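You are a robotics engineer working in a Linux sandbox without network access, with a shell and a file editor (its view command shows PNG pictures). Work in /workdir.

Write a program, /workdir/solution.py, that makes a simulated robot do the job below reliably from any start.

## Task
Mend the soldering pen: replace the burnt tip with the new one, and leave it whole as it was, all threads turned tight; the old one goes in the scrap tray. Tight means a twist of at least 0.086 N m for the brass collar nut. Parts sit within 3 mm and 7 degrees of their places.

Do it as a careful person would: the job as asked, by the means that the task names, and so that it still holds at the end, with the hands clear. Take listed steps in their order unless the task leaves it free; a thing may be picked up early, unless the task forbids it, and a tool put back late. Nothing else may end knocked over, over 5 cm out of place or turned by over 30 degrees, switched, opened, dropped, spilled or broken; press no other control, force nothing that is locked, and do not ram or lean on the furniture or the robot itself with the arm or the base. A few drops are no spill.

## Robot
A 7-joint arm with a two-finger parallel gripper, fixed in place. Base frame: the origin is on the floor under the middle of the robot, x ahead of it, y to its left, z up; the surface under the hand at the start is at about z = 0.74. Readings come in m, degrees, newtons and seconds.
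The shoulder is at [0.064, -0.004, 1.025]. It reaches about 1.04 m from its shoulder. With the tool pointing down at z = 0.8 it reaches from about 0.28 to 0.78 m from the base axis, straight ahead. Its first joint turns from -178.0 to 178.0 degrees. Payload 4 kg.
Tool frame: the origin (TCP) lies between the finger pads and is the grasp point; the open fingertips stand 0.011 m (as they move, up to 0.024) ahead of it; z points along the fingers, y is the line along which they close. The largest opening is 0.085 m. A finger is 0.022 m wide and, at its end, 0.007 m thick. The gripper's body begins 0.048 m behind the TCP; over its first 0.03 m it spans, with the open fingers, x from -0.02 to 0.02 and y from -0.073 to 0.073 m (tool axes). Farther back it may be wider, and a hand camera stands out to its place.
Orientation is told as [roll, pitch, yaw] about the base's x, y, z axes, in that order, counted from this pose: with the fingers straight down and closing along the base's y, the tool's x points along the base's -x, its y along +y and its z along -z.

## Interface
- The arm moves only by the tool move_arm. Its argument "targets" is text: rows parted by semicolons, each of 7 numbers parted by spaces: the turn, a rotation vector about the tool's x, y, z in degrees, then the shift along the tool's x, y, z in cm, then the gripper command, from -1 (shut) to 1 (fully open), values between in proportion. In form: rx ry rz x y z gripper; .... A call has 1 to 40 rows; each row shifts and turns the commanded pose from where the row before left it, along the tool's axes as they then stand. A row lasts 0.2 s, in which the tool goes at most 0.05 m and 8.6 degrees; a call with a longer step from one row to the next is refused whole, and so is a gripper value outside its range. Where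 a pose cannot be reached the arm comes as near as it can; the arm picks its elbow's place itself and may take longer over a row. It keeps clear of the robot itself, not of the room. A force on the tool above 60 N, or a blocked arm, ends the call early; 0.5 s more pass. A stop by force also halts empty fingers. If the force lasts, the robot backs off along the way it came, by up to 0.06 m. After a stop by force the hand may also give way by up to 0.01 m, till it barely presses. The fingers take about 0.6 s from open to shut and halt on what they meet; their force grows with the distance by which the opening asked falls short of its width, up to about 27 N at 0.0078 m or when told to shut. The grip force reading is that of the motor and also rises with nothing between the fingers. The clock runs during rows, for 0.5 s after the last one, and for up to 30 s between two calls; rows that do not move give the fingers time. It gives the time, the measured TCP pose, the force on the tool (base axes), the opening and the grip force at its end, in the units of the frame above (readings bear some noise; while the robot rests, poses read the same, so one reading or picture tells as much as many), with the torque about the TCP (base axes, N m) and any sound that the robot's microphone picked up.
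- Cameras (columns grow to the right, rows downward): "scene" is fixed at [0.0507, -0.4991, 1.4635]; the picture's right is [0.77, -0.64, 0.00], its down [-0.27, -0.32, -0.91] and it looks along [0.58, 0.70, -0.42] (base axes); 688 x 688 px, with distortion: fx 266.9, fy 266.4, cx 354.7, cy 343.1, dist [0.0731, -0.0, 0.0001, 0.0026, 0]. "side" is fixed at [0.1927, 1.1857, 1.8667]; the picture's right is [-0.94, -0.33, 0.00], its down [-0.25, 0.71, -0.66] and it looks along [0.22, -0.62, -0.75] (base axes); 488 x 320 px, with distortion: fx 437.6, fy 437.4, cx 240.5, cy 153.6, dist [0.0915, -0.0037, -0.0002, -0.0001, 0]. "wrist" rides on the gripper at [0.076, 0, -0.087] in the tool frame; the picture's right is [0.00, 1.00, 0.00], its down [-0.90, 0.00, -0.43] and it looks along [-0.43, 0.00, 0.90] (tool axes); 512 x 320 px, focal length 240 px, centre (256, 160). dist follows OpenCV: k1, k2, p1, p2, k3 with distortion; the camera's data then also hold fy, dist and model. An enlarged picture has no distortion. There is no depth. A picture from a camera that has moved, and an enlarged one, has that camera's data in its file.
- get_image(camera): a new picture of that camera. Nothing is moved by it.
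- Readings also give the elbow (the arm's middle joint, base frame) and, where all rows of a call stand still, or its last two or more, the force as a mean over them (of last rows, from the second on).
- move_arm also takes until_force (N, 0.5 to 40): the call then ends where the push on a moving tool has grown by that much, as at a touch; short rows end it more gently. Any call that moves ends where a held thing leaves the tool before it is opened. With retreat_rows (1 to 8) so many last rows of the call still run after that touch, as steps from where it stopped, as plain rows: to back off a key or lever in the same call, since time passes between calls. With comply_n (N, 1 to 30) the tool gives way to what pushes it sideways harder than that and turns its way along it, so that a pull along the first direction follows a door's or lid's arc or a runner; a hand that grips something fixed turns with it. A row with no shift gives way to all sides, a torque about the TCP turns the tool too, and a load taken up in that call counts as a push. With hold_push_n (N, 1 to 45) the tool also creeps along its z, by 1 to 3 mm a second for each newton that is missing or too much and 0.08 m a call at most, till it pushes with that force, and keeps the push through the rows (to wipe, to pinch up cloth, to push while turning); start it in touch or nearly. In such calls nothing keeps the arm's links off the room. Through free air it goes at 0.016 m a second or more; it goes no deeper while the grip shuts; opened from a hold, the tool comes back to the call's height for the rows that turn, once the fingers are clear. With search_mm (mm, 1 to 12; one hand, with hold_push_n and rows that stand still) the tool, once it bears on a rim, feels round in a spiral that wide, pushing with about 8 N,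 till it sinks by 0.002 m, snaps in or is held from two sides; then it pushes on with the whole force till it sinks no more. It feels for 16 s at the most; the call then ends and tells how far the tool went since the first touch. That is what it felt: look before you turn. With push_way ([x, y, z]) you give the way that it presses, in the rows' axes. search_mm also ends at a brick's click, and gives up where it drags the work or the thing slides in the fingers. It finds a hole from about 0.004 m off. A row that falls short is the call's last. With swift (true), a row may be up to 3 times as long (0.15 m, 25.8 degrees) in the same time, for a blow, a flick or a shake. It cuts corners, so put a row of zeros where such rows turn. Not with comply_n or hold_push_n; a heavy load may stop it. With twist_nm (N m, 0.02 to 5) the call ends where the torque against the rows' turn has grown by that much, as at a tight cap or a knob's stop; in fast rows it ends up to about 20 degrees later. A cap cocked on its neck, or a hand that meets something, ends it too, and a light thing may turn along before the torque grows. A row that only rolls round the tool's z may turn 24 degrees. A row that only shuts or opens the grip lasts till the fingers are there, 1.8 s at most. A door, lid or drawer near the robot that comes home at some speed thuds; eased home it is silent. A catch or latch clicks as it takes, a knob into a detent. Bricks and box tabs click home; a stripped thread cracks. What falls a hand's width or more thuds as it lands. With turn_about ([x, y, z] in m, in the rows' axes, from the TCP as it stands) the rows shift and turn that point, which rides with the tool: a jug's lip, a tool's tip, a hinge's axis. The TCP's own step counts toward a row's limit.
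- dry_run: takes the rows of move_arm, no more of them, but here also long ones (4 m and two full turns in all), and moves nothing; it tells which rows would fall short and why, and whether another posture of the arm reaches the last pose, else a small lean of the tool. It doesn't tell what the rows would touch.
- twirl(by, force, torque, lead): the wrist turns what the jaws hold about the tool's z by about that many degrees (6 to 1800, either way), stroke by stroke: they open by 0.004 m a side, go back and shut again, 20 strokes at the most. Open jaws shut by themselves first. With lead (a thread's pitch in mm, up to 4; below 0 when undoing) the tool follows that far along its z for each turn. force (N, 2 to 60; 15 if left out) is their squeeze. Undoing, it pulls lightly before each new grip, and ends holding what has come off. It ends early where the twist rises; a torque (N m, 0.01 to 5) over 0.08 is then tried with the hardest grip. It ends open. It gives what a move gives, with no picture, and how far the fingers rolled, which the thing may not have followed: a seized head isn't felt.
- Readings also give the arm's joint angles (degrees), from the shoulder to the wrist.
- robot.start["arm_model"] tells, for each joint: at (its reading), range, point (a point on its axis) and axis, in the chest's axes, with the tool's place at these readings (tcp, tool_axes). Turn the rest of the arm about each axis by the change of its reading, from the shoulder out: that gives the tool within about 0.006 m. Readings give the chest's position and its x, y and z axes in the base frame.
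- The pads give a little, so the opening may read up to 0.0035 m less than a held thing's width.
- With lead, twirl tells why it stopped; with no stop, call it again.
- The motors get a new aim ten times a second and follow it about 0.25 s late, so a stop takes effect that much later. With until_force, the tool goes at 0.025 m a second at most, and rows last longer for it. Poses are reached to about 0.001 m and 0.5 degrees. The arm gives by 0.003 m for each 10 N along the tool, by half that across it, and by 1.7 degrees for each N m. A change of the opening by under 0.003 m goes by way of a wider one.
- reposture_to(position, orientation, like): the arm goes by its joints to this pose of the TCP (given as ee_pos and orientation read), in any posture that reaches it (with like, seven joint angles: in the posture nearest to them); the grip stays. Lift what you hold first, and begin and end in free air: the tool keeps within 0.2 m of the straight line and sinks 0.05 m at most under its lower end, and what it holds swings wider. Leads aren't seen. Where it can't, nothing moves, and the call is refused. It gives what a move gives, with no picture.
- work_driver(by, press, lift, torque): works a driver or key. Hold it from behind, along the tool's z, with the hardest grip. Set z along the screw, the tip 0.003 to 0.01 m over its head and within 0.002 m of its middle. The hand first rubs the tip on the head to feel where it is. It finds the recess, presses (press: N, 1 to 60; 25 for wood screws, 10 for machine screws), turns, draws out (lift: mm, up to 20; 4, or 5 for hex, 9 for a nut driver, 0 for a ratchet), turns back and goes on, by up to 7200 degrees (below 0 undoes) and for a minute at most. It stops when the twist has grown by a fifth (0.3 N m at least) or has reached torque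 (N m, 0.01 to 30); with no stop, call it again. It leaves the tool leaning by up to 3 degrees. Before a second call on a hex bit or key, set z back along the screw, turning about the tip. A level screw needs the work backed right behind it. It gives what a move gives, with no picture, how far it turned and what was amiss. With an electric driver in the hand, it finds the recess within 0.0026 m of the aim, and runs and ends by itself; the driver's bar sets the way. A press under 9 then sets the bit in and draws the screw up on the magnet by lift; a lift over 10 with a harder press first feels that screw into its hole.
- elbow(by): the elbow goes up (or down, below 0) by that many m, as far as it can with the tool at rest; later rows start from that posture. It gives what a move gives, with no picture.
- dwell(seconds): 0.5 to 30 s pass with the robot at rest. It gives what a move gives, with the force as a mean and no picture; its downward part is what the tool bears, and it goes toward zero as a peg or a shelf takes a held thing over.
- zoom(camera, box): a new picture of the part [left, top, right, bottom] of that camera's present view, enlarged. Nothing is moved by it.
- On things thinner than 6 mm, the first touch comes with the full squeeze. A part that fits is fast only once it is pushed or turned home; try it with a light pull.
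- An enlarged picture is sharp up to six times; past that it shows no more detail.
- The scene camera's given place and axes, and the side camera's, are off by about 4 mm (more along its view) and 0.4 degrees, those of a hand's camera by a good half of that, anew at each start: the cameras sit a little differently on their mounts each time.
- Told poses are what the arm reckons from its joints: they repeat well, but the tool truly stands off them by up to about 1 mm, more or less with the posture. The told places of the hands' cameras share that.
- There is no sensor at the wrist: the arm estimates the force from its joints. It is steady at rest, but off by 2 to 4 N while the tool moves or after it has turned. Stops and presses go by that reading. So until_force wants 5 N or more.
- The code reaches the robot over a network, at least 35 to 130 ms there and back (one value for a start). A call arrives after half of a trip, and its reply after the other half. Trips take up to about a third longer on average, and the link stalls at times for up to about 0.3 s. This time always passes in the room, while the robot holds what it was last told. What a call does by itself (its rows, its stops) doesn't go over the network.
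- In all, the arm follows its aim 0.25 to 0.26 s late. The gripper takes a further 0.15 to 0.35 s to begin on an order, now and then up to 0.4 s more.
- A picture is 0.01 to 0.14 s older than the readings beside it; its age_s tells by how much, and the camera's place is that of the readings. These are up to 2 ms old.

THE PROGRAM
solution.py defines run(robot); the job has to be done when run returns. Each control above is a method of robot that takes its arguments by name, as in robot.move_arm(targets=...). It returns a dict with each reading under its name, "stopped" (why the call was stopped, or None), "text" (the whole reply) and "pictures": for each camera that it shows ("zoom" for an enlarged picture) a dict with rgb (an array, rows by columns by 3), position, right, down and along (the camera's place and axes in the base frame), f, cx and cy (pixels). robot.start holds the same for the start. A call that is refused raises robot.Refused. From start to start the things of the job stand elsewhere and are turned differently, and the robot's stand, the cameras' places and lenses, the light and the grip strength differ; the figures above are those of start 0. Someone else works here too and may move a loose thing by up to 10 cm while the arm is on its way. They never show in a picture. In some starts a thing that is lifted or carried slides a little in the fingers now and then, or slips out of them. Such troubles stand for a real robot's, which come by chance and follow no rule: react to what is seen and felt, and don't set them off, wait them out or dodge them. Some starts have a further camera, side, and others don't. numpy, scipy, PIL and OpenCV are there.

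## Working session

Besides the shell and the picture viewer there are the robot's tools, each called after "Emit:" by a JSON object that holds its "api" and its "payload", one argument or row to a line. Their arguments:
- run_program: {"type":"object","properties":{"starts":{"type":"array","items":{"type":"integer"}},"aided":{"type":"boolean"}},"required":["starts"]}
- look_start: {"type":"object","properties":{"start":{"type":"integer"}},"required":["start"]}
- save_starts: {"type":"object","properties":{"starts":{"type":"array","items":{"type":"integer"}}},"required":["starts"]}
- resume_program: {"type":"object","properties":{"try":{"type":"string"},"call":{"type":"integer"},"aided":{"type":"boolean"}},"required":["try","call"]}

Start 0 reads:
t: 0.0
ee_pos: [0.2902, 0.2392, 1.1269]
orientation: [0.0, 0.0, 0.0]
ft_force: [0.0, 0.0, 0.0]
ft_torque: [0.0, 0.0, 0.0]
grip_width: 0.0853
grip_force: 0.0
joint angles: [45.1, 2.4, -0.7, 89.2, 0.0, 88.4, 134.1]
elbow: [0.0759, 0.0091, 1.4451]
chest position: [0.0001, -0.0001, 1.0249]
chest axes: [[1.0, -0.0002, 0.0], [0.0002, 1.0, 0.0], [0.0, 0.0, 1.0]]
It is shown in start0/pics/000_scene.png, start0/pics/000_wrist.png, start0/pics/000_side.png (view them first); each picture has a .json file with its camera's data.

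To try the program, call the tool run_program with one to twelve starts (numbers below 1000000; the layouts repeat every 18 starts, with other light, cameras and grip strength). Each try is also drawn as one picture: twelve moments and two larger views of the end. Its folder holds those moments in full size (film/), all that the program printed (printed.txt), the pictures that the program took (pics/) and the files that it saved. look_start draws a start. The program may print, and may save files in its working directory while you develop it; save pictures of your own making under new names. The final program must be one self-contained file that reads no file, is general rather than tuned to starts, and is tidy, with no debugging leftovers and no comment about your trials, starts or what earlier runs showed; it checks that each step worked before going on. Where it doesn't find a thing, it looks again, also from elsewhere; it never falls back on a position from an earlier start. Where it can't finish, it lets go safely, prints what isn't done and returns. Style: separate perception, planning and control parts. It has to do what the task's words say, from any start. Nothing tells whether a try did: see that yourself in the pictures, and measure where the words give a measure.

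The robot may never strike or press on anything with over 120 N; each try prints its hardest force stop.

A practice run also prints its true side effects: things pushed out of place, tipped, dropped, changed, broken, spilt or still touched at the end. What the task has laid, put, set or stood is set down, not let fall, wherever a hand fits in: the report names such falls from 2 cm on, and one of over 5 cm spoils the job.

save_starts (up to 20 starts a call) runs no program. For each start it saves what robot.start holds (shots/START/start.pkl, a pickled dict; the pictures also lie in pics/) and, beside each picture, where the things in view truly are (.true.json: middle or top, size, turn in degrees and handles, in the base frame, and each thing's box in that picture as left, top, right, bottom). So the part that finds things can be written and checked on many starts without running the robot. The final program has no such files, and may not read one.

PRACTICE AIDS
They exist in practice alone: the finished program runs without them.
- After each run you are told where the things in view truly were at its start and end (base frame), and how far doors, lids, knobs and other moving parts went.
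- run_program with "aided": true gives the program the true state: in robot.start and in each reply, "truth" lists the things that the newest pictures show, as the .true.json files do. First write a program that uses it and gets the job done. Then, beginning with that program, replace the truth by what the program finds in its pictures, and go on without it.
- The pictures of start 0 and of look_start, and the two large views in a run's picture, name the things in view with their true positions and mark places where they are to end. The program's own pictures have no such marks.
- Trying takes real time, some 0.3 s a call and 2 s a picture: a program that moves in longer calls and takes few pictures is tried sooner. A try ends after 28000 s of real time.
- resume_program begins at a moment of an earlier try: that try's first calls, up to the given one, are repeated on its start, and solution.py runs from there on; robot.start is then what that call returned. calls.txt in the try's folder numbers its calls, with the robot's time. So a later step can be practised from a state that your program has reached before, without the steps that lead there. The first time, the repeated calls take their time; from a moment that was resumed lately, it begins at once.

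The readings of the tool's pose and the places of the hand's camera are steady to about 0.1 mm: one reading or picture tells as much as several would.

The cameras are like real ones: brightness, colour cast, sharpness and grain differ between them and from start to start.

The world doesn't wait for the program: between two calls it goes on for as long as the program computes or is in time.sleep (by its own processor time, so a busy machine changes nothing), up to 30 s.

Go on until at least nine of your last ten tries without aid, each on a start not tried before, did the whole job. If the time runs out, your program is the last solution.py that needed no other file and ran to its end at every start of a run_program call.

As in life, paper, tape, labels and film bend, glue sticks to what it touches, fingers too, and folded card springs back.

```bash
cd /workdir; ls -laR . | head -50; cat start0/pics/*.json; nproc; free -g
```

```text
.:
total 16
drwxr-xr-x  4 agent agent 4096 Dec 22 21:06 .
drwxr-xr-x 22 root  root  4096 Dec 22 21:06 ..
drwxr-xr-x  2 agent agent 4096 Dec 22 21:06 pics
drwxr-xr-x  3 agent agent 4096 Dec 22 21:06 start0

./pics:
total 8
drwxr-xr-x 2 agent agent 4096 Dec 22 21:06 .
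drwxr-xr-x 4 agent agent 4096 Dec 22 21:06 ..

./start0:
total 12
drwxr-xr-x 3 agent agent 4096 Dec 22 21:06 .
drwxr-xr-x 4 agent agent 4096 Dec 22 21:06 ..
drwxr-xr-x 2 agent agent 4096 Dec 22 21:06 pics

./start0/pics:
total 1244
drwxr-xr-x 2 agent agent   4096 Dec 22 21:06 .
drwxr-xr-x 3 agent agent   4096 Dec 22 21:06 ..
-rw-r--r-- 1 agent agent    270 Jan  1  1970 000_scene.json
-rw-r--r-- 1 agent agent 724685 Jan  1  1970 000_scene.png
-rw-r--r-- 1 agent agent    277 Jan  1  1970 000_side.json
-rw-r--r-- 1 agent agent 272934 Jan  1  1970 000_side.png
-rw-r--r-- 1 agent agent    196 Jan  1  1970 000_wrist.json
-rw-r--r-- 1 agent agent 250205 Jan  1  1970 000_wrist.png
{"position": [0.0507, -0.4991, 1.4635], "right": [0.77, -0.638, 0.0], "down": [-0.2686, -0.3242, -0.9071], "along": [0.5787, 0.6985, -0.421], "f": 266.9, "cx": 354.7, "cy": 343.1, "fy": 266.4, "dist": [0.0731, -0.0, 0.0001, 0.0026, 0], "model": "radial", "age_s": 0.044}{"position": [0.1927, 1.1857, 1.8667], "right": [-0.9436, -0.331, 0.0], "down": [-0.249, 0.7098, -0.6589], "along": [0.2181, -0.6218, -0.7522], "f": 437.6, "cx": 240.5, "cy": 153.6, "fy": 437.4, "dist": [0.0915, -0.0037, -0.0002, -0.0001, 0], "model": "radial", "age_s": 0.061}{"position": [0.2147, 0.2392, 1.2133], "right": [-0.0004, 1.0, 0.0023], "down": [0.9022, -0.0006, 0.4314], "along": [0.4314, 0.0023, -0.9022], "f": 239.7, "cx": 256.0, "cy": 160.0, "age_s": 0.049}2
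               total        used        free      shared  buff/cache   available
Mem:               3           0           3           0           0           3
Swap:              0           0           0
```

View /workdir/start0/pics/000_scene.png

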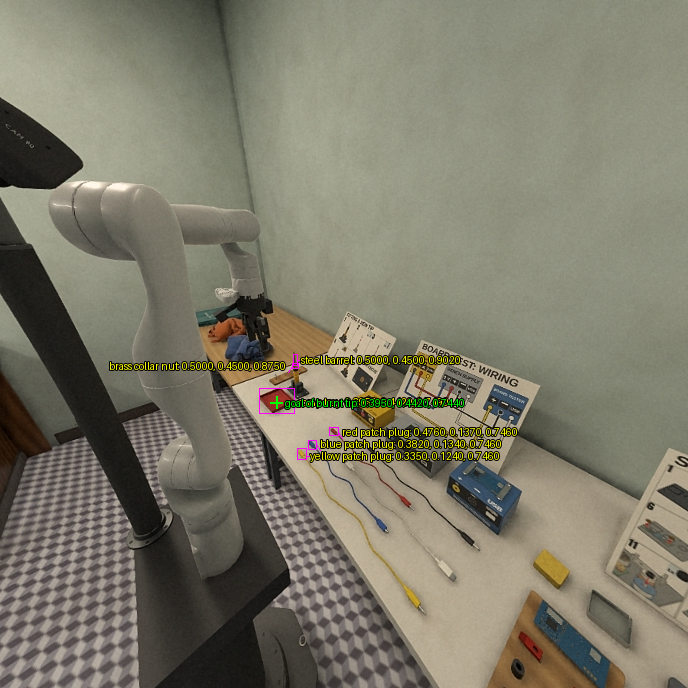

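View /workdir/start0/pics/000_wrist.png

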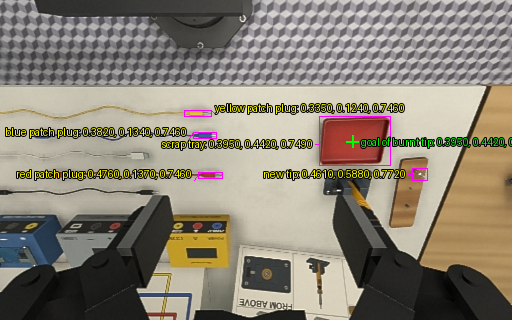

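View /workdir/start0/pics/000_side.png

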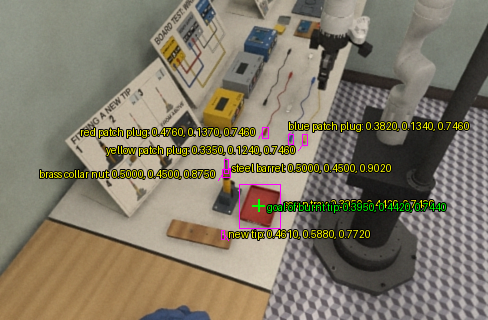

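Emit:
{"api": "save_starts", "payload": {
  "starts": [0,1,2,3,4,5,6,7,8,9,10,11,12,13,14,15,16,17]
}}

```text
shots/0: start.pkl, pics/000_scene.true.json, pics/000_wrist.true.json, pics/000_side.true.json
shots/1: start.pkl, pics/000_scene.true.json, pics/000_wrist.true.json, pics/000_side.true.json
shots/2: start.pkl, pics/000_scene.true.json, pics/000_wrist.true.json, pics/000_side.true.json
shots/3: start.pkl, pics/000_scene.true.json, pics/000_wrist.true.json, pics/000_side.true.json
shots/4: start.pkl, pics/000_scene.true.json, pics/000_wrist.true.json, pics/000_side.true.json
shots/5: start.pkl, pics/000_scene.true.json, pics/000_wrist.true.json, pics/000_side.true.json
shots/6: start.pkl, pics/000_scene.true.json, pics/000_wrist.true.json, pics/000_side.true.json
shots/7: start.pkl, pics/000_scene.true.json, pics/000_wrist.true.json, pics/000_side.true.json
shots/8: start.pkl, pics/000_scene.true.json, pics/000_wrist.true.json, pics/000_side.true.json
shots/9: start.pkl, pics/000_scene.true.json, pics/000_wrist.true.json, pics/000_side.true.json
shots/10: start.pkl, pics/000_scene.true.json, pics/000_wrist.true.json, pics/000_side.true.json
shots/11: start.pkl, pics/000_scene.true.json, pics/000_wrist.true.json, pics/000_side.true.json
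shots/12: start.pkl, pics/000_scene.true.json, pics/000_wrist.true.json, pics/000_side.true.json
shots/13: start.pkl, pics/000_scene.true.json, pics/000_wrist.true.json, pics/000_side.true.json
shots/14: start.pkl, pics/000_scene.true.json, pics/000_wrist.true.json, pics/000_side.true.json
shots/15: start.pkl, pics/000_scene.true.json, pics/000_wrist.true.json, pics/000_side.true.json
shots/16: start.pkl, pics/000_scene.true.json, pics/000_wrist.true.json, pics/000_side.true.json
shots/17: start.pkl, pics/000_scene.true.json, pics/000_wrist.true.json, pics/000_side.true.json
```

```bash
cd /workdir; ls -R shots | head -30; cat shots/0/pics/*wrist*.true.json; python3 -c "
import pickle
d=pickle.load(open('shots/0/start.pkl','rb'))
for k,v in d.items():
    if k!='pictures': print(k,v)
    else:
        for c,p in v.items(): print(c,{a:(b if a!='rgb' else b.shape) for a,b in p.items()})
"; python3 -c "import cv2,scipy,numpy,sys;print(cv2.__version__,scipy.__version__,numpy.__version__,sys.version)"; pip list 2>/dev/null
```

```text
shots:
0
1
10
11
12
13
14
15
16
17
2
3
4
5
6
7
8
9

shots/0:
pics
start.pkl

shots/0/pics:
000_scene.json
000_scene.png
000_scene.true.json
000_side.json
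000_side.png
{"time_s": 0.0, "things": [{"name": "new tip", "centre": [0.461, 0.588, 0.772], "size": [0.008, 0.008, 0.045], "yaw": -84.0, "tilt": 0, "foot_top_z": [0.75, 0.795], "box": [412, 168, 427, 180]}, {"name": "steel barrel", "centre": [0.5, 0.45, 0.902], "size": [0.015, 0.015, 0.051], "yaw": -90.0, "tilt": 0, "foot_top_z": [0.876, 0.927]}, {"name": "brass collar nut", "centre": [0.5, 0.45, 0.875], "size": [0.022, 0.021, 0.013], "yaw": -90.0, "tilt": 0, "foot_top_z": [0.869, 0.882]}, {"name": "scrap", "top": [0.395, 0.442, 0.744], "size": [0.094, 0.124], "yaw": -178.0}, {"name": "yellow patch plug", "centre": [0.335, 0.124, 0.746], "size": [0.012, 0.012, 0.054], "yaw": 0.0, "tilt": 90, "foot_top_z": [0.74, 0.752], "box": [184, 110, 211, 116]}, {"name": "blue patch plug", "centre": [0.382, 0.134, 0.746], "size": [0.012, 0.012, 0.048], "yaw": 0.0, "tilt": 90, "foot_top_z": [0.74, 0.752], "box": [193, 132, 216, 138]}, {"name": "red patch plug", "centre": [0.476, 0.137, 0.746], "size": [0.012, 0.012, 0.054], "yaw": 0.0, "tilt": 90, "foot_top_z": [0.74, 0.752], "box": [198, 172, 222, 178]}, {"name": "scrap tray", "centre": [0.395, 0.442, 0.749], "size": [0.1, 0.13, 0.018], "yaw": -178.0, "tilt": 0, "foot_top_z": [0.74, 0.758], "box": [319, 116, 390, 165]}]}stopped None
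text t: 0.0
ee_pos: [0.2902, 0.2392, 1.1269]
orientation: [0.0, 0.0, 0.0]
ft_force: [0.0, 0.0, 0.0]
ft_torque: [0.0, 0.0, 0.0]
grip_width: 0.0853
grip_force: 0.0
joint angles: [45.1, 2.4, -0.7, 89.2, 0.0, 88.4, 134.1]
elbow: [0.0759, 0.0091, 1.4451]
chest position: [0.0001, -0.0001, 1.0249]
chest axes: [[1.0, -0.0002, 0.0], [0.0002, 1.0, 0.0], [0.0, 0.0, 1.0]]
t 0.0
ee_pos [0.2902, 0.2392, 1.1269]
orientation [0.0, 0.0, 0.0]
ft_force [0.0, 0.0, 0.0]
ft_torque [0.0, 0.0, 0.0]
grip_width 0.0853
grip_force 0.0
joint angles [45.1, 2.4, -0.7, 89.2, 0.0, 88.4, 134.1]
elbow [0.0759, 0.0091, 1.4451]
chest position [0.0001, -0.0001, 1.0249]
chest axes [[1.0, -0.0002, 0.0], [0.0002, 1.0, 0.0], [0.0, 0.0, 1.0]]
scene {'position': array([ 0.0507, -0.4991,  1.4635]), 'right': array([ 0.77 , -0.638,  0.   ]), 'down': array([-0.2686, -0.3242, -0.9071]), 'along': array([ 0.5787,  0.6985, -0.421 ]), 'f': 266.9, 'cx': 354.7, 'cy': 343.1, 'fy': 266.4, 'dist': array([ 0.0731, -0.    ,  0.0001,  0.0026,  0.    ]), 'model': 'radial', 'age_s': 0.044, 'rgb': (688, 688, 3)}
wrist {'position': array([0.2147, 0.2392, 1.2133]), 'right': array([-4.0e-04,  1.0e+00,  2.3e-03]), 'down': array([ 9.022e-01, -6.000e-04,  4.314e-01]), 'along': array([ 0.4314,  0.0023, -0.9022]), 'f': 239.7, 'cx': 256.0, 'cy': 160.0, 'age_s': 0.049, 'rgb': (320, 512, 3)}
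side {'position': array([0.1927, 1.1857, 1.8667]), 'right': array([-0.9436, -0.331 ,  0.    ]), 'down': array([-0.249 ,  0.7098, -0.6589]), 'along': array([ 0.2181, -0.6218, -0.7522]), 'f': 437.6, 'cx': 240.5, 'cy': 153.6, 'fy': 437.4, 'dist': array([ 0.0915, -0.0037, -0.0002, -0.0001,  0.    ]), 'model': 'radial', 'age_s': 0.061, 'rgb': (320, 488, 3)}
arm_model {'at': [45.15, 2.44, -0.74, 89.18, 0.01, 88.36, 134.11], 'range': [[-175.0, 175.0], [-126.0, 126.0], [-175.0, 175.0], [2.0, 145.0], [-175.0, 175.0], [-117.0, 117.0], [-175.0, 175.0]], 'point': [[0.06, 0.0, -0.1284], [0.0638, -0.0038, 0.0], [0.0746, -0.0019, 0.2102], [0.0764, 0.0088, 0.4204], [0.2168, 0.1629, 0.4145], [0.2904, 0.239, 0.4115], [0.2903, 0.2392, 0.244]], 'axis': [[0.0, 0.0, 1.0], [-0.7089, 0.7053, 0.0], [-0.03, -0.0302, -0.9991], [-0.7179, 0.6961, 0.0005], [-0.6959, -0.7176, 0.0283], [-0.7179, 0.6961, 0.0003], [0.0, -0.0004, 1.0]], 'slides': [False, False, False, False, False, False, False], 'tcp': [0.2903, 0.2392, 0.102], 'tool_axes': [[-1.0, 0.0002, 0.0], [0.0002, 1.0, 0.0004], [0.0, 0.0004, -1.0]]}
4.12.0 1.16.1 2.3.5 3.13.15 (main, Aug  5 2026, 12:25:43) [GCC 15.3.0]
```

```bash
cd /workdir; python3 -c "
import pickle,json
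for s in range(18):
    d=pickle.load(open(f'shots/{s}/start.pkl','rb'))
    print(s,d['ee_pos'],d['orientation'],d['joint angles'],d['chest position'],list(d['pictures']), d['pictures']['scene']['position'], d['pictures']['wrist']['f'],d['pictures']['wrist']['rgb'].shape)
    th={}
    for c in d['pictures']:
        for t in json.load(open(f'shots/{s}/pics/000_{c}.true.json'))['things']: th[t['name']]=t
    for n,t in th.items():
        if 'plug' in n: continue
        print('    ',n,t.get('centre',t.get('top')),t['size'],t['yaw'],t.get('foot_top_z'))
"
python3 -c "
from PIL import Image
import pickle
W=Image.new('RGB',(512*3,320*6))
for s in range(18):
    d=pickle.load(open(f'shots/{s}/start.pkl','rb'))
    W.paste(Image.fromarray(d['pictures']['wrist']['rgb']),(512*(s%3),320*(s//3)))
W.save('pics/wr.png')
"
```

```text
0 [0.2902, 0.2392, 1.1269] [0.0, 0.0, 0.0] [45.1, 2.4, -0.7, 89.2, 0.0, 88.4, 134.1] [0.0001, -0.0001, 1.0249] ['scene', 'wrist', 'side'] [ 0.0507 -0.4991  1.4635] 239.7 (320, 512, 3)
     new tip [0.461, 0.588, 0.772] [0.008, 0.008, 0.045] -84.0 [0.75, 0.795]
     steel barrel [0.5, 0.45, 0.902] [0.015, 0.015, 0.051] -90.0 [0.876, 0.927]
     brass collar nut [0.5, 0.45, 0.875] [0.022, 0.021, 0.013] -90.0 [0.869, 0.882]
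     scrap [0.395, 0.442, 0.744] [0.094, 0.124] -178.0 None
     scrap tray [0.395, 0.442, 0.749] [0.1, 0.13, 0.018] -178.0 [0.74, 0.758]
1 [0.2522, 0.2791, 1.1553] [0.0, 0.0, 0.0] [54.7, 3.4, -0.5, 82.9, 0.0, 93.7, 124.7] [0.0, -0.0, 1.0246] ['scene', 'wrist', 'side'] [ 0.4001 -0.499   1.4623] 239.7 (320, 512, 3)
     new tip [0.308, 0.626, 0.772] [0.008, 0.008, 0.045] -100.0 [0.75, 0.795]
     steel barrel [0.45, 0.45, 0.902] [0.015, 0.015, 0.051] -90.0 [0.876, 0.927]
     brass collar nut [0.45, 0.45, 0.875] [0.022, 0.021, 0.013] -90.0 [0.869, 0.882]
     scrap [0.416, 0.284, 0.744] [0.094, 0.124] -115.0 None
     scrap tray [0.416, 0.284, 0.749] [0.1, 0.13, 0.018] -115.0 [0.74, 0.758]
2 [0.2129, 0.3103, 1.171] [0.0, 0.0, 0.0] [65.1, 4.5, 1.8, 78.9, -0.2, 96.6, 116.6] [0.0, 0.0, 1.0248] ['scene', 'wrist', 'side'] [0.3997 0.6493 1.4621] 239.7 (320, 512, 3)
     new tip [0.504, 0.52, 0.772] [0.008, 0.008, 0.045] -109.0 [0.75, 0.795]
     steel barrel [0.55, 0.4, 0.902] [0.015, 0.015, 0.051] -90.0 [0.876, 0.927]
     brass collar nut [0.55, 0.4, 0.875] [0.022, 0.021, 0.013] -90.0 [0.869, 0.882]
     burnt tip [0.55, 0.4, 0.922] [0.008, 0.008, 0.045] -90.0 [0.9, 0.945]
     scrap [0.513, 0.235, 0.744] [0.094, 0.124] -126.0 None
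3 [0.1563, 0.3422, 1.1406] [0.0, 0.0, 0.0] [73.0, 5.7, -1.3, 83.1, 0.1, 91.2, 105.8] [-0.0, 0.0001, 1.0249] ['scene', 'wrist', 'side'] [ 0.4002 -0.4989  1.3024] 239.7 (320, 512, 3)
     new tip [0.382, 0.323, 0.772] [0.008, 0.008, 0.045] -67.0 [0.75, 0.795]
     steel barrel [0.5, 0.25, 0.902] [0.015, 0.015, 0.051] -90.0 [0.876, 0.927]
     brass collar nut [0.5, 0.25, 0.875] [0.022, 0.021, 0.013] -90.0 [0.869, 0.882]
     scrap [0.476, 0.098, 0.744] [0.094, 0.124] -99.0 None
4 [0.2925, 0.3548, 1.0999] [0.0, 0.0, 0.0] [58.5, 15.2, 2.7, 78.7, -0.7, 86.1, 124.1] [0.0, 0.0, 1.0249] ['scene', 'wrist', 'side'] [ 0.0508 -0.4992  1.3027] 239.7 (320, 512, 3)
     new tip [0.352, 0.4, 0.772] [0.008, 0.008, 0.045] -80.0 [0.75, 0.795]
     steel barrel [0.45, 0.3, 0.902] [0.015, 0.015, 0.051] -90.0 [0.876, 0.927]
     brass collar nut [0.45, 0.3, 0.875] [0.022, 0.021, 0.013] -90.0 [0.869, 0.882]
     burnt tip [0.45, 0.3, 0.922] [0.008, 0.008, 0.045] -90.0 [0.9, 0.945]
     scrap [0.369, 0.194, 0.744] [0.094, 0.124] -107.0 None
     wooden tip rest [0.421, 0.411, 0.751] [0.056, 0.19, 0.022] -80.0 [0.74, 0.762]
     scrap tray [0.369, 0.194, 0.749] [0.1, 0.13, 0.018] -107.0 [0.74, 0.758]
5 [0.2338, 0.3743, 1.1215] [0.0, 0.0, 0.0] [65.8, 13.5, 1.3, 77.0, -0.3, 89.5, 115.4] [-0.0001, -0.0, 1.0247] ['scene', 'wrist', 'side'] [0.0507 0.6493 1.3024] 239.7 (320, 512, 3)
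     new tip [0.34, 0.476, 0.772] [0.008, 0.008, 0.045] -119.0 [0.75, 0.795]
     steel barrel [0.45, 0.3, 0.902] [0.015, 0.015, 0.051] -90.0 [0.876, 0.927]
     brass collar nut [0.45, 0.3, 0.875] [0.022, 0.021, 0.013] -90.0 [0.869, 0.882]
     burnt tip [0.45, 0.3, 0.922] [0.008, 0.008, 0.045] -90.0 [0.9, 0.945]
     scrap [0.396, 0.116, 0.744] [0.094, 0.124] -57.0 None
     wooden tip rest [0.401, 0.442, 0.751] [0.056, 0.19, 0.022] -119.0 [0.74, 0.762]
6 [0.3701, 0.2731, 1.1381] [0.0, 0.0, 0.0] [41.5, 13.6, 0.4, 73.9, -0.1, 92.5, 138.9] [-0.0, 0.0001, 1.0246] ['scene', 'wrist', 'side'] [ 0.3998 -0.4989  1.3024] 239.7 (320, 512, 3)
     new tip [0.465, 0.458, 0.772] [0.008, 0.008, 0.045] -71.0 [0.75, 0.795]
     steel barrel [0.6, 0.4, 0.902] [0.015, 0.015, 0.051] -90.0 [0.876, 0.927]
     brass collar nut [0.6, 0.4, 0.875] [0.022, 0.021, 0.013] -90.0 [0.869, 0.882]
     scrap [0.582, 0.227, 0.744] [0.094, 0.124] -71.0 None
     scrap tray [0.582, 0.227, 0.749] [0.1, 0.13, 0.018] -71.0 [0.74, 0.758]
7 [0.15, 0.3451, 1.1641] [0.0, 0.0, -0.1] [77.3, 5.9, 2.5, 78.6, -0.3, 95.5, 105.1] [-0.0, 0.0002, 1.0246] ['scene', 'wrist', 'side'] [ 0.2204 -0.6488  1.3027] 239.7 (320, 512, 3)
     new tip [0.452, 0.327, 0.772] [0.008, 0.008, 0.045] -87.0 [0.75, 0.795]
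     steel barrel [0.55, 0.25, 0.902] [0.015, 0.015, 0.051] -90.0 [0.876, 0.927]
     brass collar nut [0.55, 0.25, 0.875] [0.022, 0.021, 0.013] -90.0 [0.869, 0.882]
     scrap [0.535, 0.078, 0.744] [0.094, 0.124] -97.0 None
8 [0.0282, 0.3749, 1.1418] [0.0, 0.0, -0.1] [97.4, 8.4, 3.2, 79.7, -0.4, 91.9, 85.8] [0.0002, 0.0, 1.0247] ['scene', 'wrist', 'side'] [ 0.3997 -0.4991  1.4622] 239.7 (320, 512, 3)
     new tip [0.38, 0.578, 0.772] [0.008, 0.008, 0.045] -111.0 [0.75, 0.795]
     steel barrel [0.5, 0.4, 0.902] [0.015, 0.015, 0.051] -90.0 [0.876, 0.927]
     brass collar nut [0.5, 0.4, 0.875] [0.022, 0.021, 0.013] -90.0 [0.869, 0.882]
     scrap [0.494, 0.228, 0.744] [0.094, 0.124] -75.0 None
9 [0.3406, 0.309, 1.1672] [0.0, 0.0, 0.0] [49.3, 14.5, 2.6, 67.3, -0.7, 98.2, 133.0] [-0.0002, -0.0001, 1.0247] ['scene', 'wrist', 'side'] [ 0.3996 -0.649   1.4623] 239.7 (320, 512, 3)
     new tip [0.312, 0.514, 0.772] [0.008, 0.008, 0.045] -77.0 [0.75, 0.795]
     steel barrel [0.4, 0.4, 0.902] [0.015, 0.015, 0.051] -90.0 [0.876, 0.927]
     brass collar nut [0.4, 0.4, 0.875] [0.022, 0.021, 0.013] -90.0 [0.869, 0.882]
     scrap [0.287, 0.291, 0.744] [0.094, 0.124] -77.0 None
     scrap tray [0.287, 0.291, 0.749] [0.1, 0.13, 0.018] -77.0 [0.74, 0.758]
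10 [0.2502, 0.2812, 1.1386] [-0.1, 0.1, 0.1] [54.8, 3.5, -0.9, 85.9, 0.0, 90.7, 124.3] [0.0, 0.0001, 1.0246] ['scene', 'wrist', 'side'] [0.3996 0.6493 1.4619] 239.7 (320, 512, 3)
     new tip [0.375, 0.536, 0.772] [0.008, 0.008, 0.045] -79.0 [0.75, 0.795]
     steel barrel [0.45, 0.4, 0.902] [0.015, 0.015, 0.051] -90.0 [0.876, 0.927]
     brass collar nut [0.45, 0.4, 0.875] [0.022, 0.021, 0.013] -90.0 [0.869, 0.882]
     scrap [0.348, 0.272, 0.744] [0.094, 0.124] -90.0 None
     scrap tray [0.348, 0.272, 0.749] [0.1, 0.13, 0.018] -90.0 [0.74, 0.758]
11 [0.3228, 0.2697, 1.1227] [0.0, 0.0, -0.2] [45.3, 8.5, -0.4, 83.1, 0.1, 88.4, 134.2] [-0.0002, -0.0, 1.0247] ['scene', 'wrist', 'side'] [0.0504 0.4995 1.462 ] 239.7 (320, 512, 3)
     new tip [0.441, 0.479, 0.772] [0.008, 0.008, 0.045] -100.0 [0.75, 0.795]
     steel barrel [0.6, 0.35, 0.902] [0.015, 0.015, 0.051] -90.0 [0.876, 0.927]
     brass collar nut [0.6, 0.35, 0.875] [0.022, 0.021, 0.013] -90.0 [0.869, 0.882]
     scrap [0.584, 0.224, 0.744] [0.094, 0.124] -127.0 None
12 [0.0927, 0.364, 1.1837] [0.0, 0.0, 0.0] [92.5, 7.4, 9.5, 73.3, -1.2, 99.4, 96.7] [0.0001, -0.0, 1.0248] ['scene', 'wrist', 'side'] [0.3995 0.6491 1.3022] 239.7 (320, 512, 3)
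     new tip [0.396, 0.461, 0.772] [0.008, 0.008, 0.045] -87.0 [0.75, 0.795]
     steel barrel [0.45, 0.3, 0.902] [0.015, 0.015, 0.051] -90.0 [0.876, 0.927]
     brass collar nut [0.45, 0.3, 0.875] [0.022, 0.021, 0.013] -90.0 [0.869, 0.882]
     burnt tip [0.45, 0.3, 0.922] [0.008, 0.008, 0.045] -90.0 [0.9, 0.945]
     scrap [0.439, 0.167, 0.744] [0.094, 0.124] -68.0 None
13 [0.3721, 0.0541, 1.1839] [0.0, 0.0, 0.0] [115.5, -23.0, 72.8, 81.9, 22.6, 104.1, 141.7] [0.0001, -0.0001, 1.0248] ['scene', 'wrist', 'side'] [ 0.4003 -0.6489  1.3026] 239.7 (320, 512, 3)
     new tip [0.326, 0.449, 0.772] [0.008, 0.008, 0.045] -97.0 [0.75, 0.795]
     steel barrel [0.45, 0.3, 0.902] [0.015, 0.015, 0.051] -90.0 [0.876, 0.927]
     brass collar nut [0.45, 0.3, 0.875] [0.022, 0.021, 0.013] -90.0 [0.869, 0.882]
     burnt tip [0.45, 0.3, 0.922] [0.008, 0.008, 0.045] -90.0 [0.9, 0.945]
     scrap [0.352, 0.212, 0.744] [0.094, 0.124] -78.0 None
14 [0.1924, 0.3231, 1.1002] [0.0, 0.0, 0.0] [66.6, 5.0, -0.9, 91.2, 0.1, 83.7, 112.4] [-0.0001, 0.0001, 1.0248] ['scene', 'wrist', 'side'] [ 0.22   -0.6488  1.3026] 239.7 (320, 512, 3)
     new tip [0.429, 0.544, 0.772] [0.008, 0.008, 0.045] -103.0 [0.75, 0.795]
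     steel barrel [0.55, 0.4, 0.902] [0.015, 0.015, 0.051] -90.0 [0.876, 0.927]
     brass collar nut [0.55, 0.4, 0.875] [0.022, 0.021, 0.013] -90.0 [0.869, 0.882]
     scrap [0.466, 0.292, 0.744] [0.094, 0.124] -124.0 None
     scrap tray [0.466, 0.292, 0.749] [0.1, 0.13, 0.018] -124.0 [0.74, 0.758]
15 [0.3377, 0.1654, 1.1775] [0.0, 0.0, -0.1] [17.2, 2.0, -14.0, 80.4, 0.5, 97.6, 148.8] [0.0, -0.0, 1.0246] ['scene', 'wrist', 'side'] [0.0509 0.4995 1.3023] 239.7 (320, 512, 3)
     new tip [0.347, 0.499, 0.772] [0.008, 0.008, 0.045] -81.0 [0.75, 0.795]
     steel barrel [0.45, 0.4, 0.902] [0.015, 0.015, 0.051] -90.0 [0.876, 0.927]
     brass collar nut [0.45, 0.4, 0.875] [0.022, 0.021, 0.013] -90.0 [0.869, 0.882]
     burnt tip [0.45, 0.4, 0.922] [0.008, 0.008, 0.045] -90.0 [0.9, 0.945]
     scrap [0.458, 0.283, 0.744] [0.094, 0.124] -70.0 None
16 [0.29, 0.2401, 1.1978] [0.0, 0.0, 0.0] [46.3, 3.3, 0.3, 75.2, 0.0, 101.5, 134.0] [0.0002, 0.0, 1.0247] ['scene', 'wrist', 'side'] [0.4    0.4993 1.4619] 239.7 (320, 512, 3)
     new tip [0.453, 0.428, 0.772] [0.008, 0.008, 0.045] -105.0 [0.75, 0.795]
     steel barrel [0.6, 0.3, 0.902] [0.015, 0.015, 0.051] -90.0 [0.876, 0.927]
     brass collar nut [0.6, 0.3, 0.875] [0.022, 0.021, 0.013] -90.0 [0.869, 0.882]
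     scrap [0.516, 0.176, 0.744] [0.094, 0.124] -118.0 None
17 [0.3563, 0.1221, 1.2256] [0.0, 0.0, 0.0] [17.0, 2.8, -5.5, 70.6, 0.3, 106.6, 157.5] [-0.0001, 0.0, 1.0248] ['scene', 'wrist', 'side'] [ 0.22   -0.499   1.4622] 239.7 (320, 512, 3)
     new tip [0.456, 0.42, 0.772] [0.008, 0.008, 0.045] -109.0 [0.75, 0.795]
     steel barrel [0.45, 0.3, 0.902] [0.015, 0.015, 0.051] -90.0 [0.876, 0.927]
     brass collar nut [0.45, 0.3, 0.875] [0.022, 0.021, 0.013] -90.0 [0.869, 0.882]
     scrap [0.452, 0.139, 0.744] [0.094, 0.124] -100.0 None
```

View /workdir/pics/wr.png

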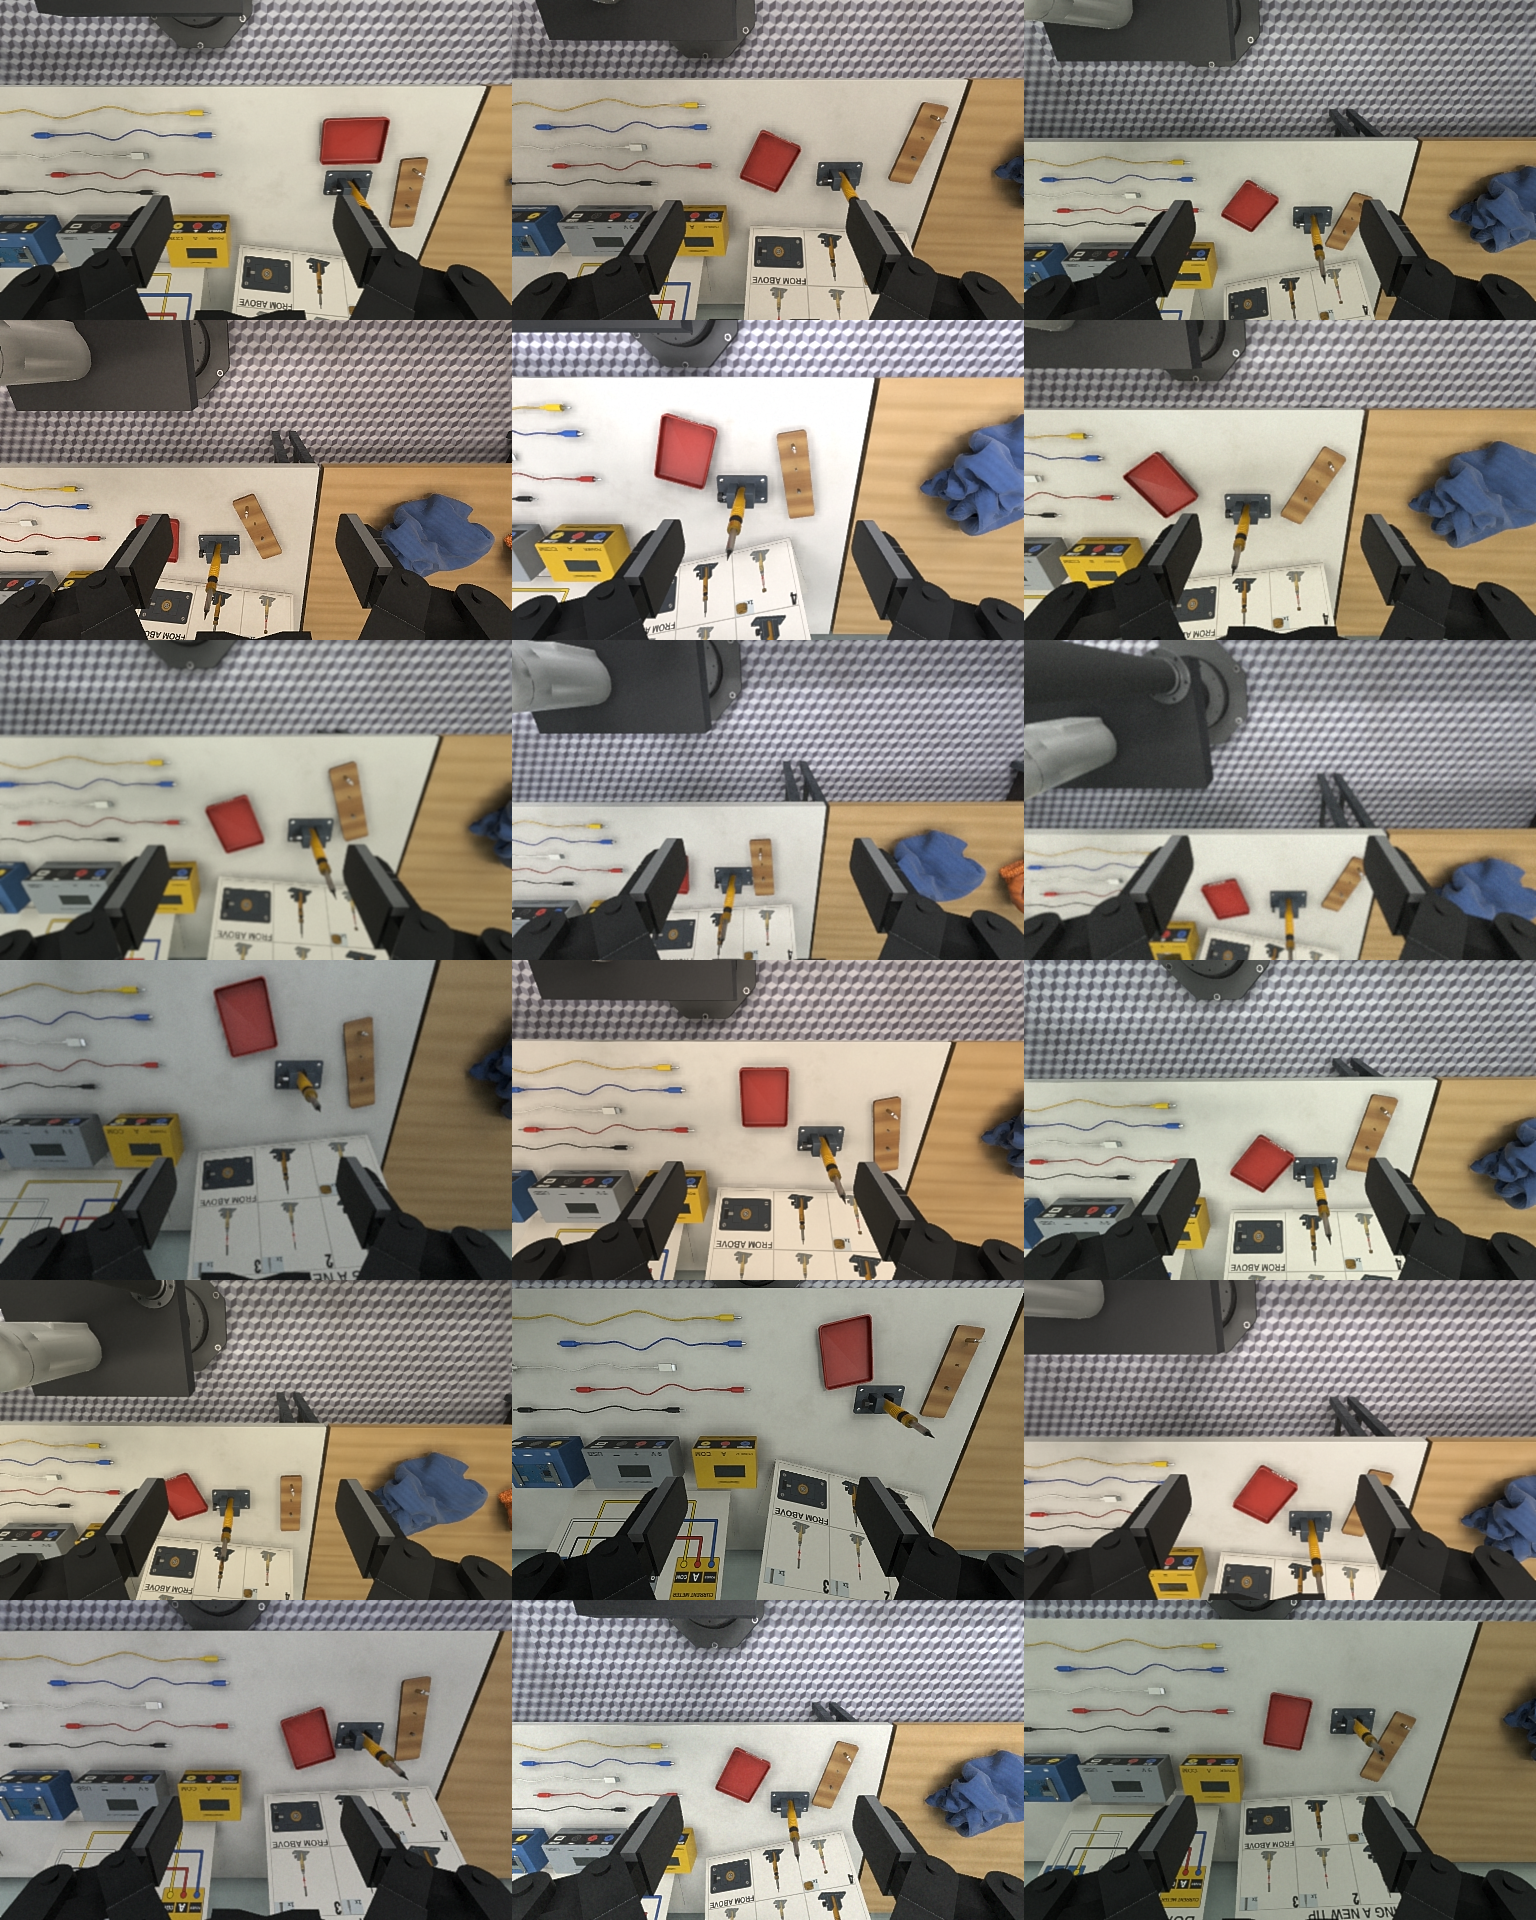

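```bash
cd /workdir; cat > solution.py <<'EOF'
import numpy as np, pickle
from scipy.spatial.transform import Rotation as Rot
from PIL import Image
R0=np.diag([-1.,1,-1])
def pose(r):
    return np.array(r['ee_pos']), Rot.from_euler('xyz',r['orientation'],degrees=True).as_matrix()@R0
def ori(roll,pitch,yaw): return Rot.from_euler('xyz',[roll,pitch,yaw],degrees=True).as_matrix()@R0
def goto(robot,r,p,R,g=1,**kw):
    p0,Ra=pose(r)
    rv=Rot.from_matrix(Ra.T@R).as_rotvec()
    n=int(max(1,np.ceil(np.linalg.norm(p-p0)/0.04),np.ceil(np.degrees(np.linalg.norm(rv))/8)))
    rows=[]
    for i in range(n):
        Ri=Ra@Rot.from_rotvec(rv*i/n).as_matrix()
        d=Ri.T@(p-p0)/n*100
        rows.append(' '.join(f'{v:.4f}' for v in [*np.degrees(rv/n),*d,g]))
    r=robot.move_arm(targets='; '.join(rows),**kw)
    print('goto',p,r['text'],list(r['pictures']))
    return r
def proj(c,p):
    d=np.array(p)-c['position']; z=d@c['along']
    return c['cx']+c['f']*(d@c['right'])/z, c['cy']+c['f']*(d@c['down'])/z
def zoom(robot,cam,c,p,half,name):
    u,v=proj(c,p)
    z=robot.zoom(camera=cam,box=[int(u-half),int(v-half),int(u+half),int(v+half)])
    q=z['pictures']['zoom']
    print(name,z['text'],{a:(b if a!='rgb' else b.shape) for a,b in q.items()})
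def run(robot):
    r=robot.start
    print([a for a in dir(robot) if not a.startswith('_')])
    print(r.get('truth'))
    pen=np.array([0.45,0.3,0.9])
    r=goto(robot,r,np.array([0.5,0.3,1.1]),ori(0,0,0))
    r=goto(robot,r,np.array([0.5,0.3,1.05]),ori(0,-55,0))
    i=robot.get_image(camera='wrist'); print(i['text'],i.keys())
    robot.zoom(camera='wrist',box=[100,0,420,200])
    robot.zoom(camera='wrist',box=[100,120,420,320])
    r=goto(robot,r,np.array([0.45,0.3,1.05]),ori(0,0,0))
    r=goto(robot,r,np.array([0.45,0.3,0.96]),ori(0,0,0))
    i=robot.get_image(camera='wrist'); c=i['pictures']['wrist']
    print(i.get('truth'))
    zoom(robot,'wrist',c,pen,60,'pen')
    r=goto(robot,r,np.array([0.45,0.3,0.92]),ori(0,0,0))
    i=robot.get_image(camera='wrist'); c=i['pictures']['wrist']
    r=goto(robot,r,np.array([0.39,0.3,0.92]),ori(0,0,0))
    r=goto(robot,r,np.array([0.40,0.3,0.92]),ori(0,-45,0))
    i=robot.get_image(camera='wrist'); c=i['pictures']['wrist']
    zoom(robot,'wrist',c,pen,80,'pen')
    r=goto(robot,r,np.array([0.38,0.3,0.98]),ori(0,0,0))
    r=goto(robot,r,np.array([0.40,0.42,0.98]),ori(0,0,0))
    r=goto(robot,r,np.array([0.40,0.42,0.85]),ori(0,0,0))
    i=robot.get_image(camera='wrist'); c=i['pictures']['wrist']
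    print(i.get('truth'))
    zoom(robot,'wrist',c,[0.352, 0.4, 0.772],40,'tip')
    zoom(robot,'wrist',c,[0.44, 0.411, 0.762],60,'rest')
EOF
```

```text
(no output)
```

Emit:
{"api": "run_program", "payload": {
  "starts": [4],
  "aided": true
}}

```text
start 4: the program ran to its end; ended at 18 s after 21 calls; force stops 0; side effects: none; picture: runs/002_start4/film.png
truly, at the start (base frame, m): new tip middle [0.352, 0.4, 0.772], turned -80.0 degrees; steel barrel middle [0.45, 0.3, 0.902], turned -90.0 degrees; brass collar nut middle [0.45, 0.3, 0.875], turned -90.0 degrees; burnt tip middle [0.45, 0.3, 0.922], turned -90.0 degrees; scrap top [0.369, 0.194, 0.744], turned -107.0 degrees; wooden tip rest middle [0.421, 0.411, 0.751], turned -80.0 degrees; scrap tray middle [0.369, 0.194, 0.749], turned -107.0 degrees
truly, at the end (base frame, m): new tip middle [0.352, 0.4, 0.772], turned -80.0 degrees; steel barrel middle [0.45, 0.3, 0.902], turned -90.0 degrees; brass collar nut middle [0.45, 0.3, 0.875], turned -90.0 degrees; scrap top [0.369, 0.194, 0.744], turned -107.0 degrees; wooden tip rest middle [0.421, 0.411, 0.751], turned -80.0 degrees; scrap tray middle [0.369, 0.194, 0.749], turned -107.0 degrees; blue staff t-shirt middle [0.41, 0.786, 0.784], its own corners (two of the hem, then the upper outer ends) [[0.422, 0.716, 0.741], [0.418, 0.927, 0.749], [0.472, 0.84, 0.741], [0.461, 0.801, 0.741]], the middle of its top edge [0.483, 0.856, 0.741], 14% lying open; tip leaflet middle [0.727, 0.231, 0.873], turned -73.0 degrees; red patch plug middle [0.426, -0.013, 0.746], turned 0.0 degrees
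que: [0.03, -0.06, 0.06]
grip_width: 0.0853
grip_force: 0.0
joint angles: [48.3, 42.2, -4.2, 82.2, 3.3, 55.7, 126.8]
elbow: [0.2519, 0.2072, 1.337]
joints allow a turn about the tool's z of: [350.0, -90.0]
chest position: [0.0, 0.0, 1.0249]
chest axes: [[1.0, 0.0, 0.0], [0.0, 1.0, 0.0], [0.0, 0.0, 1.0]] []
[{'name': 'new tip', 'centre': [0.352, 0.4, 0.772], 'size': [0.008, 0.008, 0.045], 'yaw': -80.0, 'tilt': 0, 'foot_top_z': [0.75, 0.795]}, {'name': 'steel barrel', 'centre': [0.45, 0.3, 0.902], 'size': [0.015, 0.015, 0.051], 'yaw': -90.0, 'tilt': 0, 'foot_top_z': [0.876, 0.927]}, {'name': 'brass collar nut', 'centre': [0.45, 0.3, 0.875], 'size': [0.022, 0.021, 0.013], 'yaw': -90.0, 'tilt': 0, 'foot_top_z': [0.869, 0.882]}, {'name': 'burnt tip', 'centre': [0.45, 0.3, 0.922], 'size': [0.008, 0.008, 0.045], 'yaw': -90.0, 'tilt': 0, 'foot_top_z': [0.9, 0.945]}, {'name': 'scrap', 'top': [0.369, 0.194, 0.744], 'size': [0.094, 0.124], 'yaw': -107.0}, {'name': 'wooden tip rest', 'centre': [0.421, 0.411, 0.751], 'size': [0.056, 0.19, 0.022], 'yaw': -80.0, 'tilt': 0, 'foot_top_z': [0.74, 0.762]}, {'name': 'scrap tray', 'centre': [0.369, 0.194, 0.749], 'size': [0.1, 0.13, 0.018], 'yaw': -107.0, 'tilt': 0, 'foot_top_z': [0.74, 0.758]}, {'name': 'blue staff t-shirt', 'centre': [0.41, 0.786, 0.784], 'corners': [[0.559, 0.807, 0.741], [0.418, 0.927, 0.749], [0.288, 0.796, 0.775], [0.442, 0.662, 0.748]], 'top_z': 0.857, 'own_corners': [[0.422, 0.716, 0.741], [0.418, 0.927, 0.749], [0.472, 0.84, 0.741], [0.461, 0.801, 0.741]], 'lies_open': 0.14, 'neck': [0.483, 0.856, 0.741]}, {'name': 'tip leaflet', 'centre': [0.727, 0.231, 0.873], 'size': [0.42, 0.193, 0.265], 'yaw': -73.0, 'tilt': 0, 'foot_top_z': [0.74, 1.005]}, {'name': 'red patch plug', 'centre': [0.426, -0.013, 0.746], 'size': [0.012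, 0.012, 0.054], 'yaw': 0.0, 'tilt': 90, 'foot_top_z': [0.74, 0.752]}]
tip 4.00 times; it has an f, cx and cy of its own {'position': array([0.3255, 0.42  , 0.9371]), 'right': array([-0.0019,  1.    ,  0.0021]), 'down': array([9.032e-01, 8.000e-04, 4.292e-01]), 'along': array([ 0.4292,  0.0027, -0.9032]), 'f': 958.8, 'cx': 380.0, 'cy': 444.0, 'age_s': 0.082, 'rgb': (320, 512, 3)}
rest 2.67 times; it has an f, cx and cy of its own {'position': array([0.3254, 0.42  , 0.9371]), 'right': array([-0.002 ,  1.    ,  0.0021]), 'down': array([9.032e-01, 9.000e-04, 4.292e-01]), 'along': array([ 0.4292,  0.0027, -0.9032]), 'f': 639.2, 'cx': 288.0, 'cy': 74.7, 'age_s': 0.089, 'rgb': (320, 512, 3)}
```

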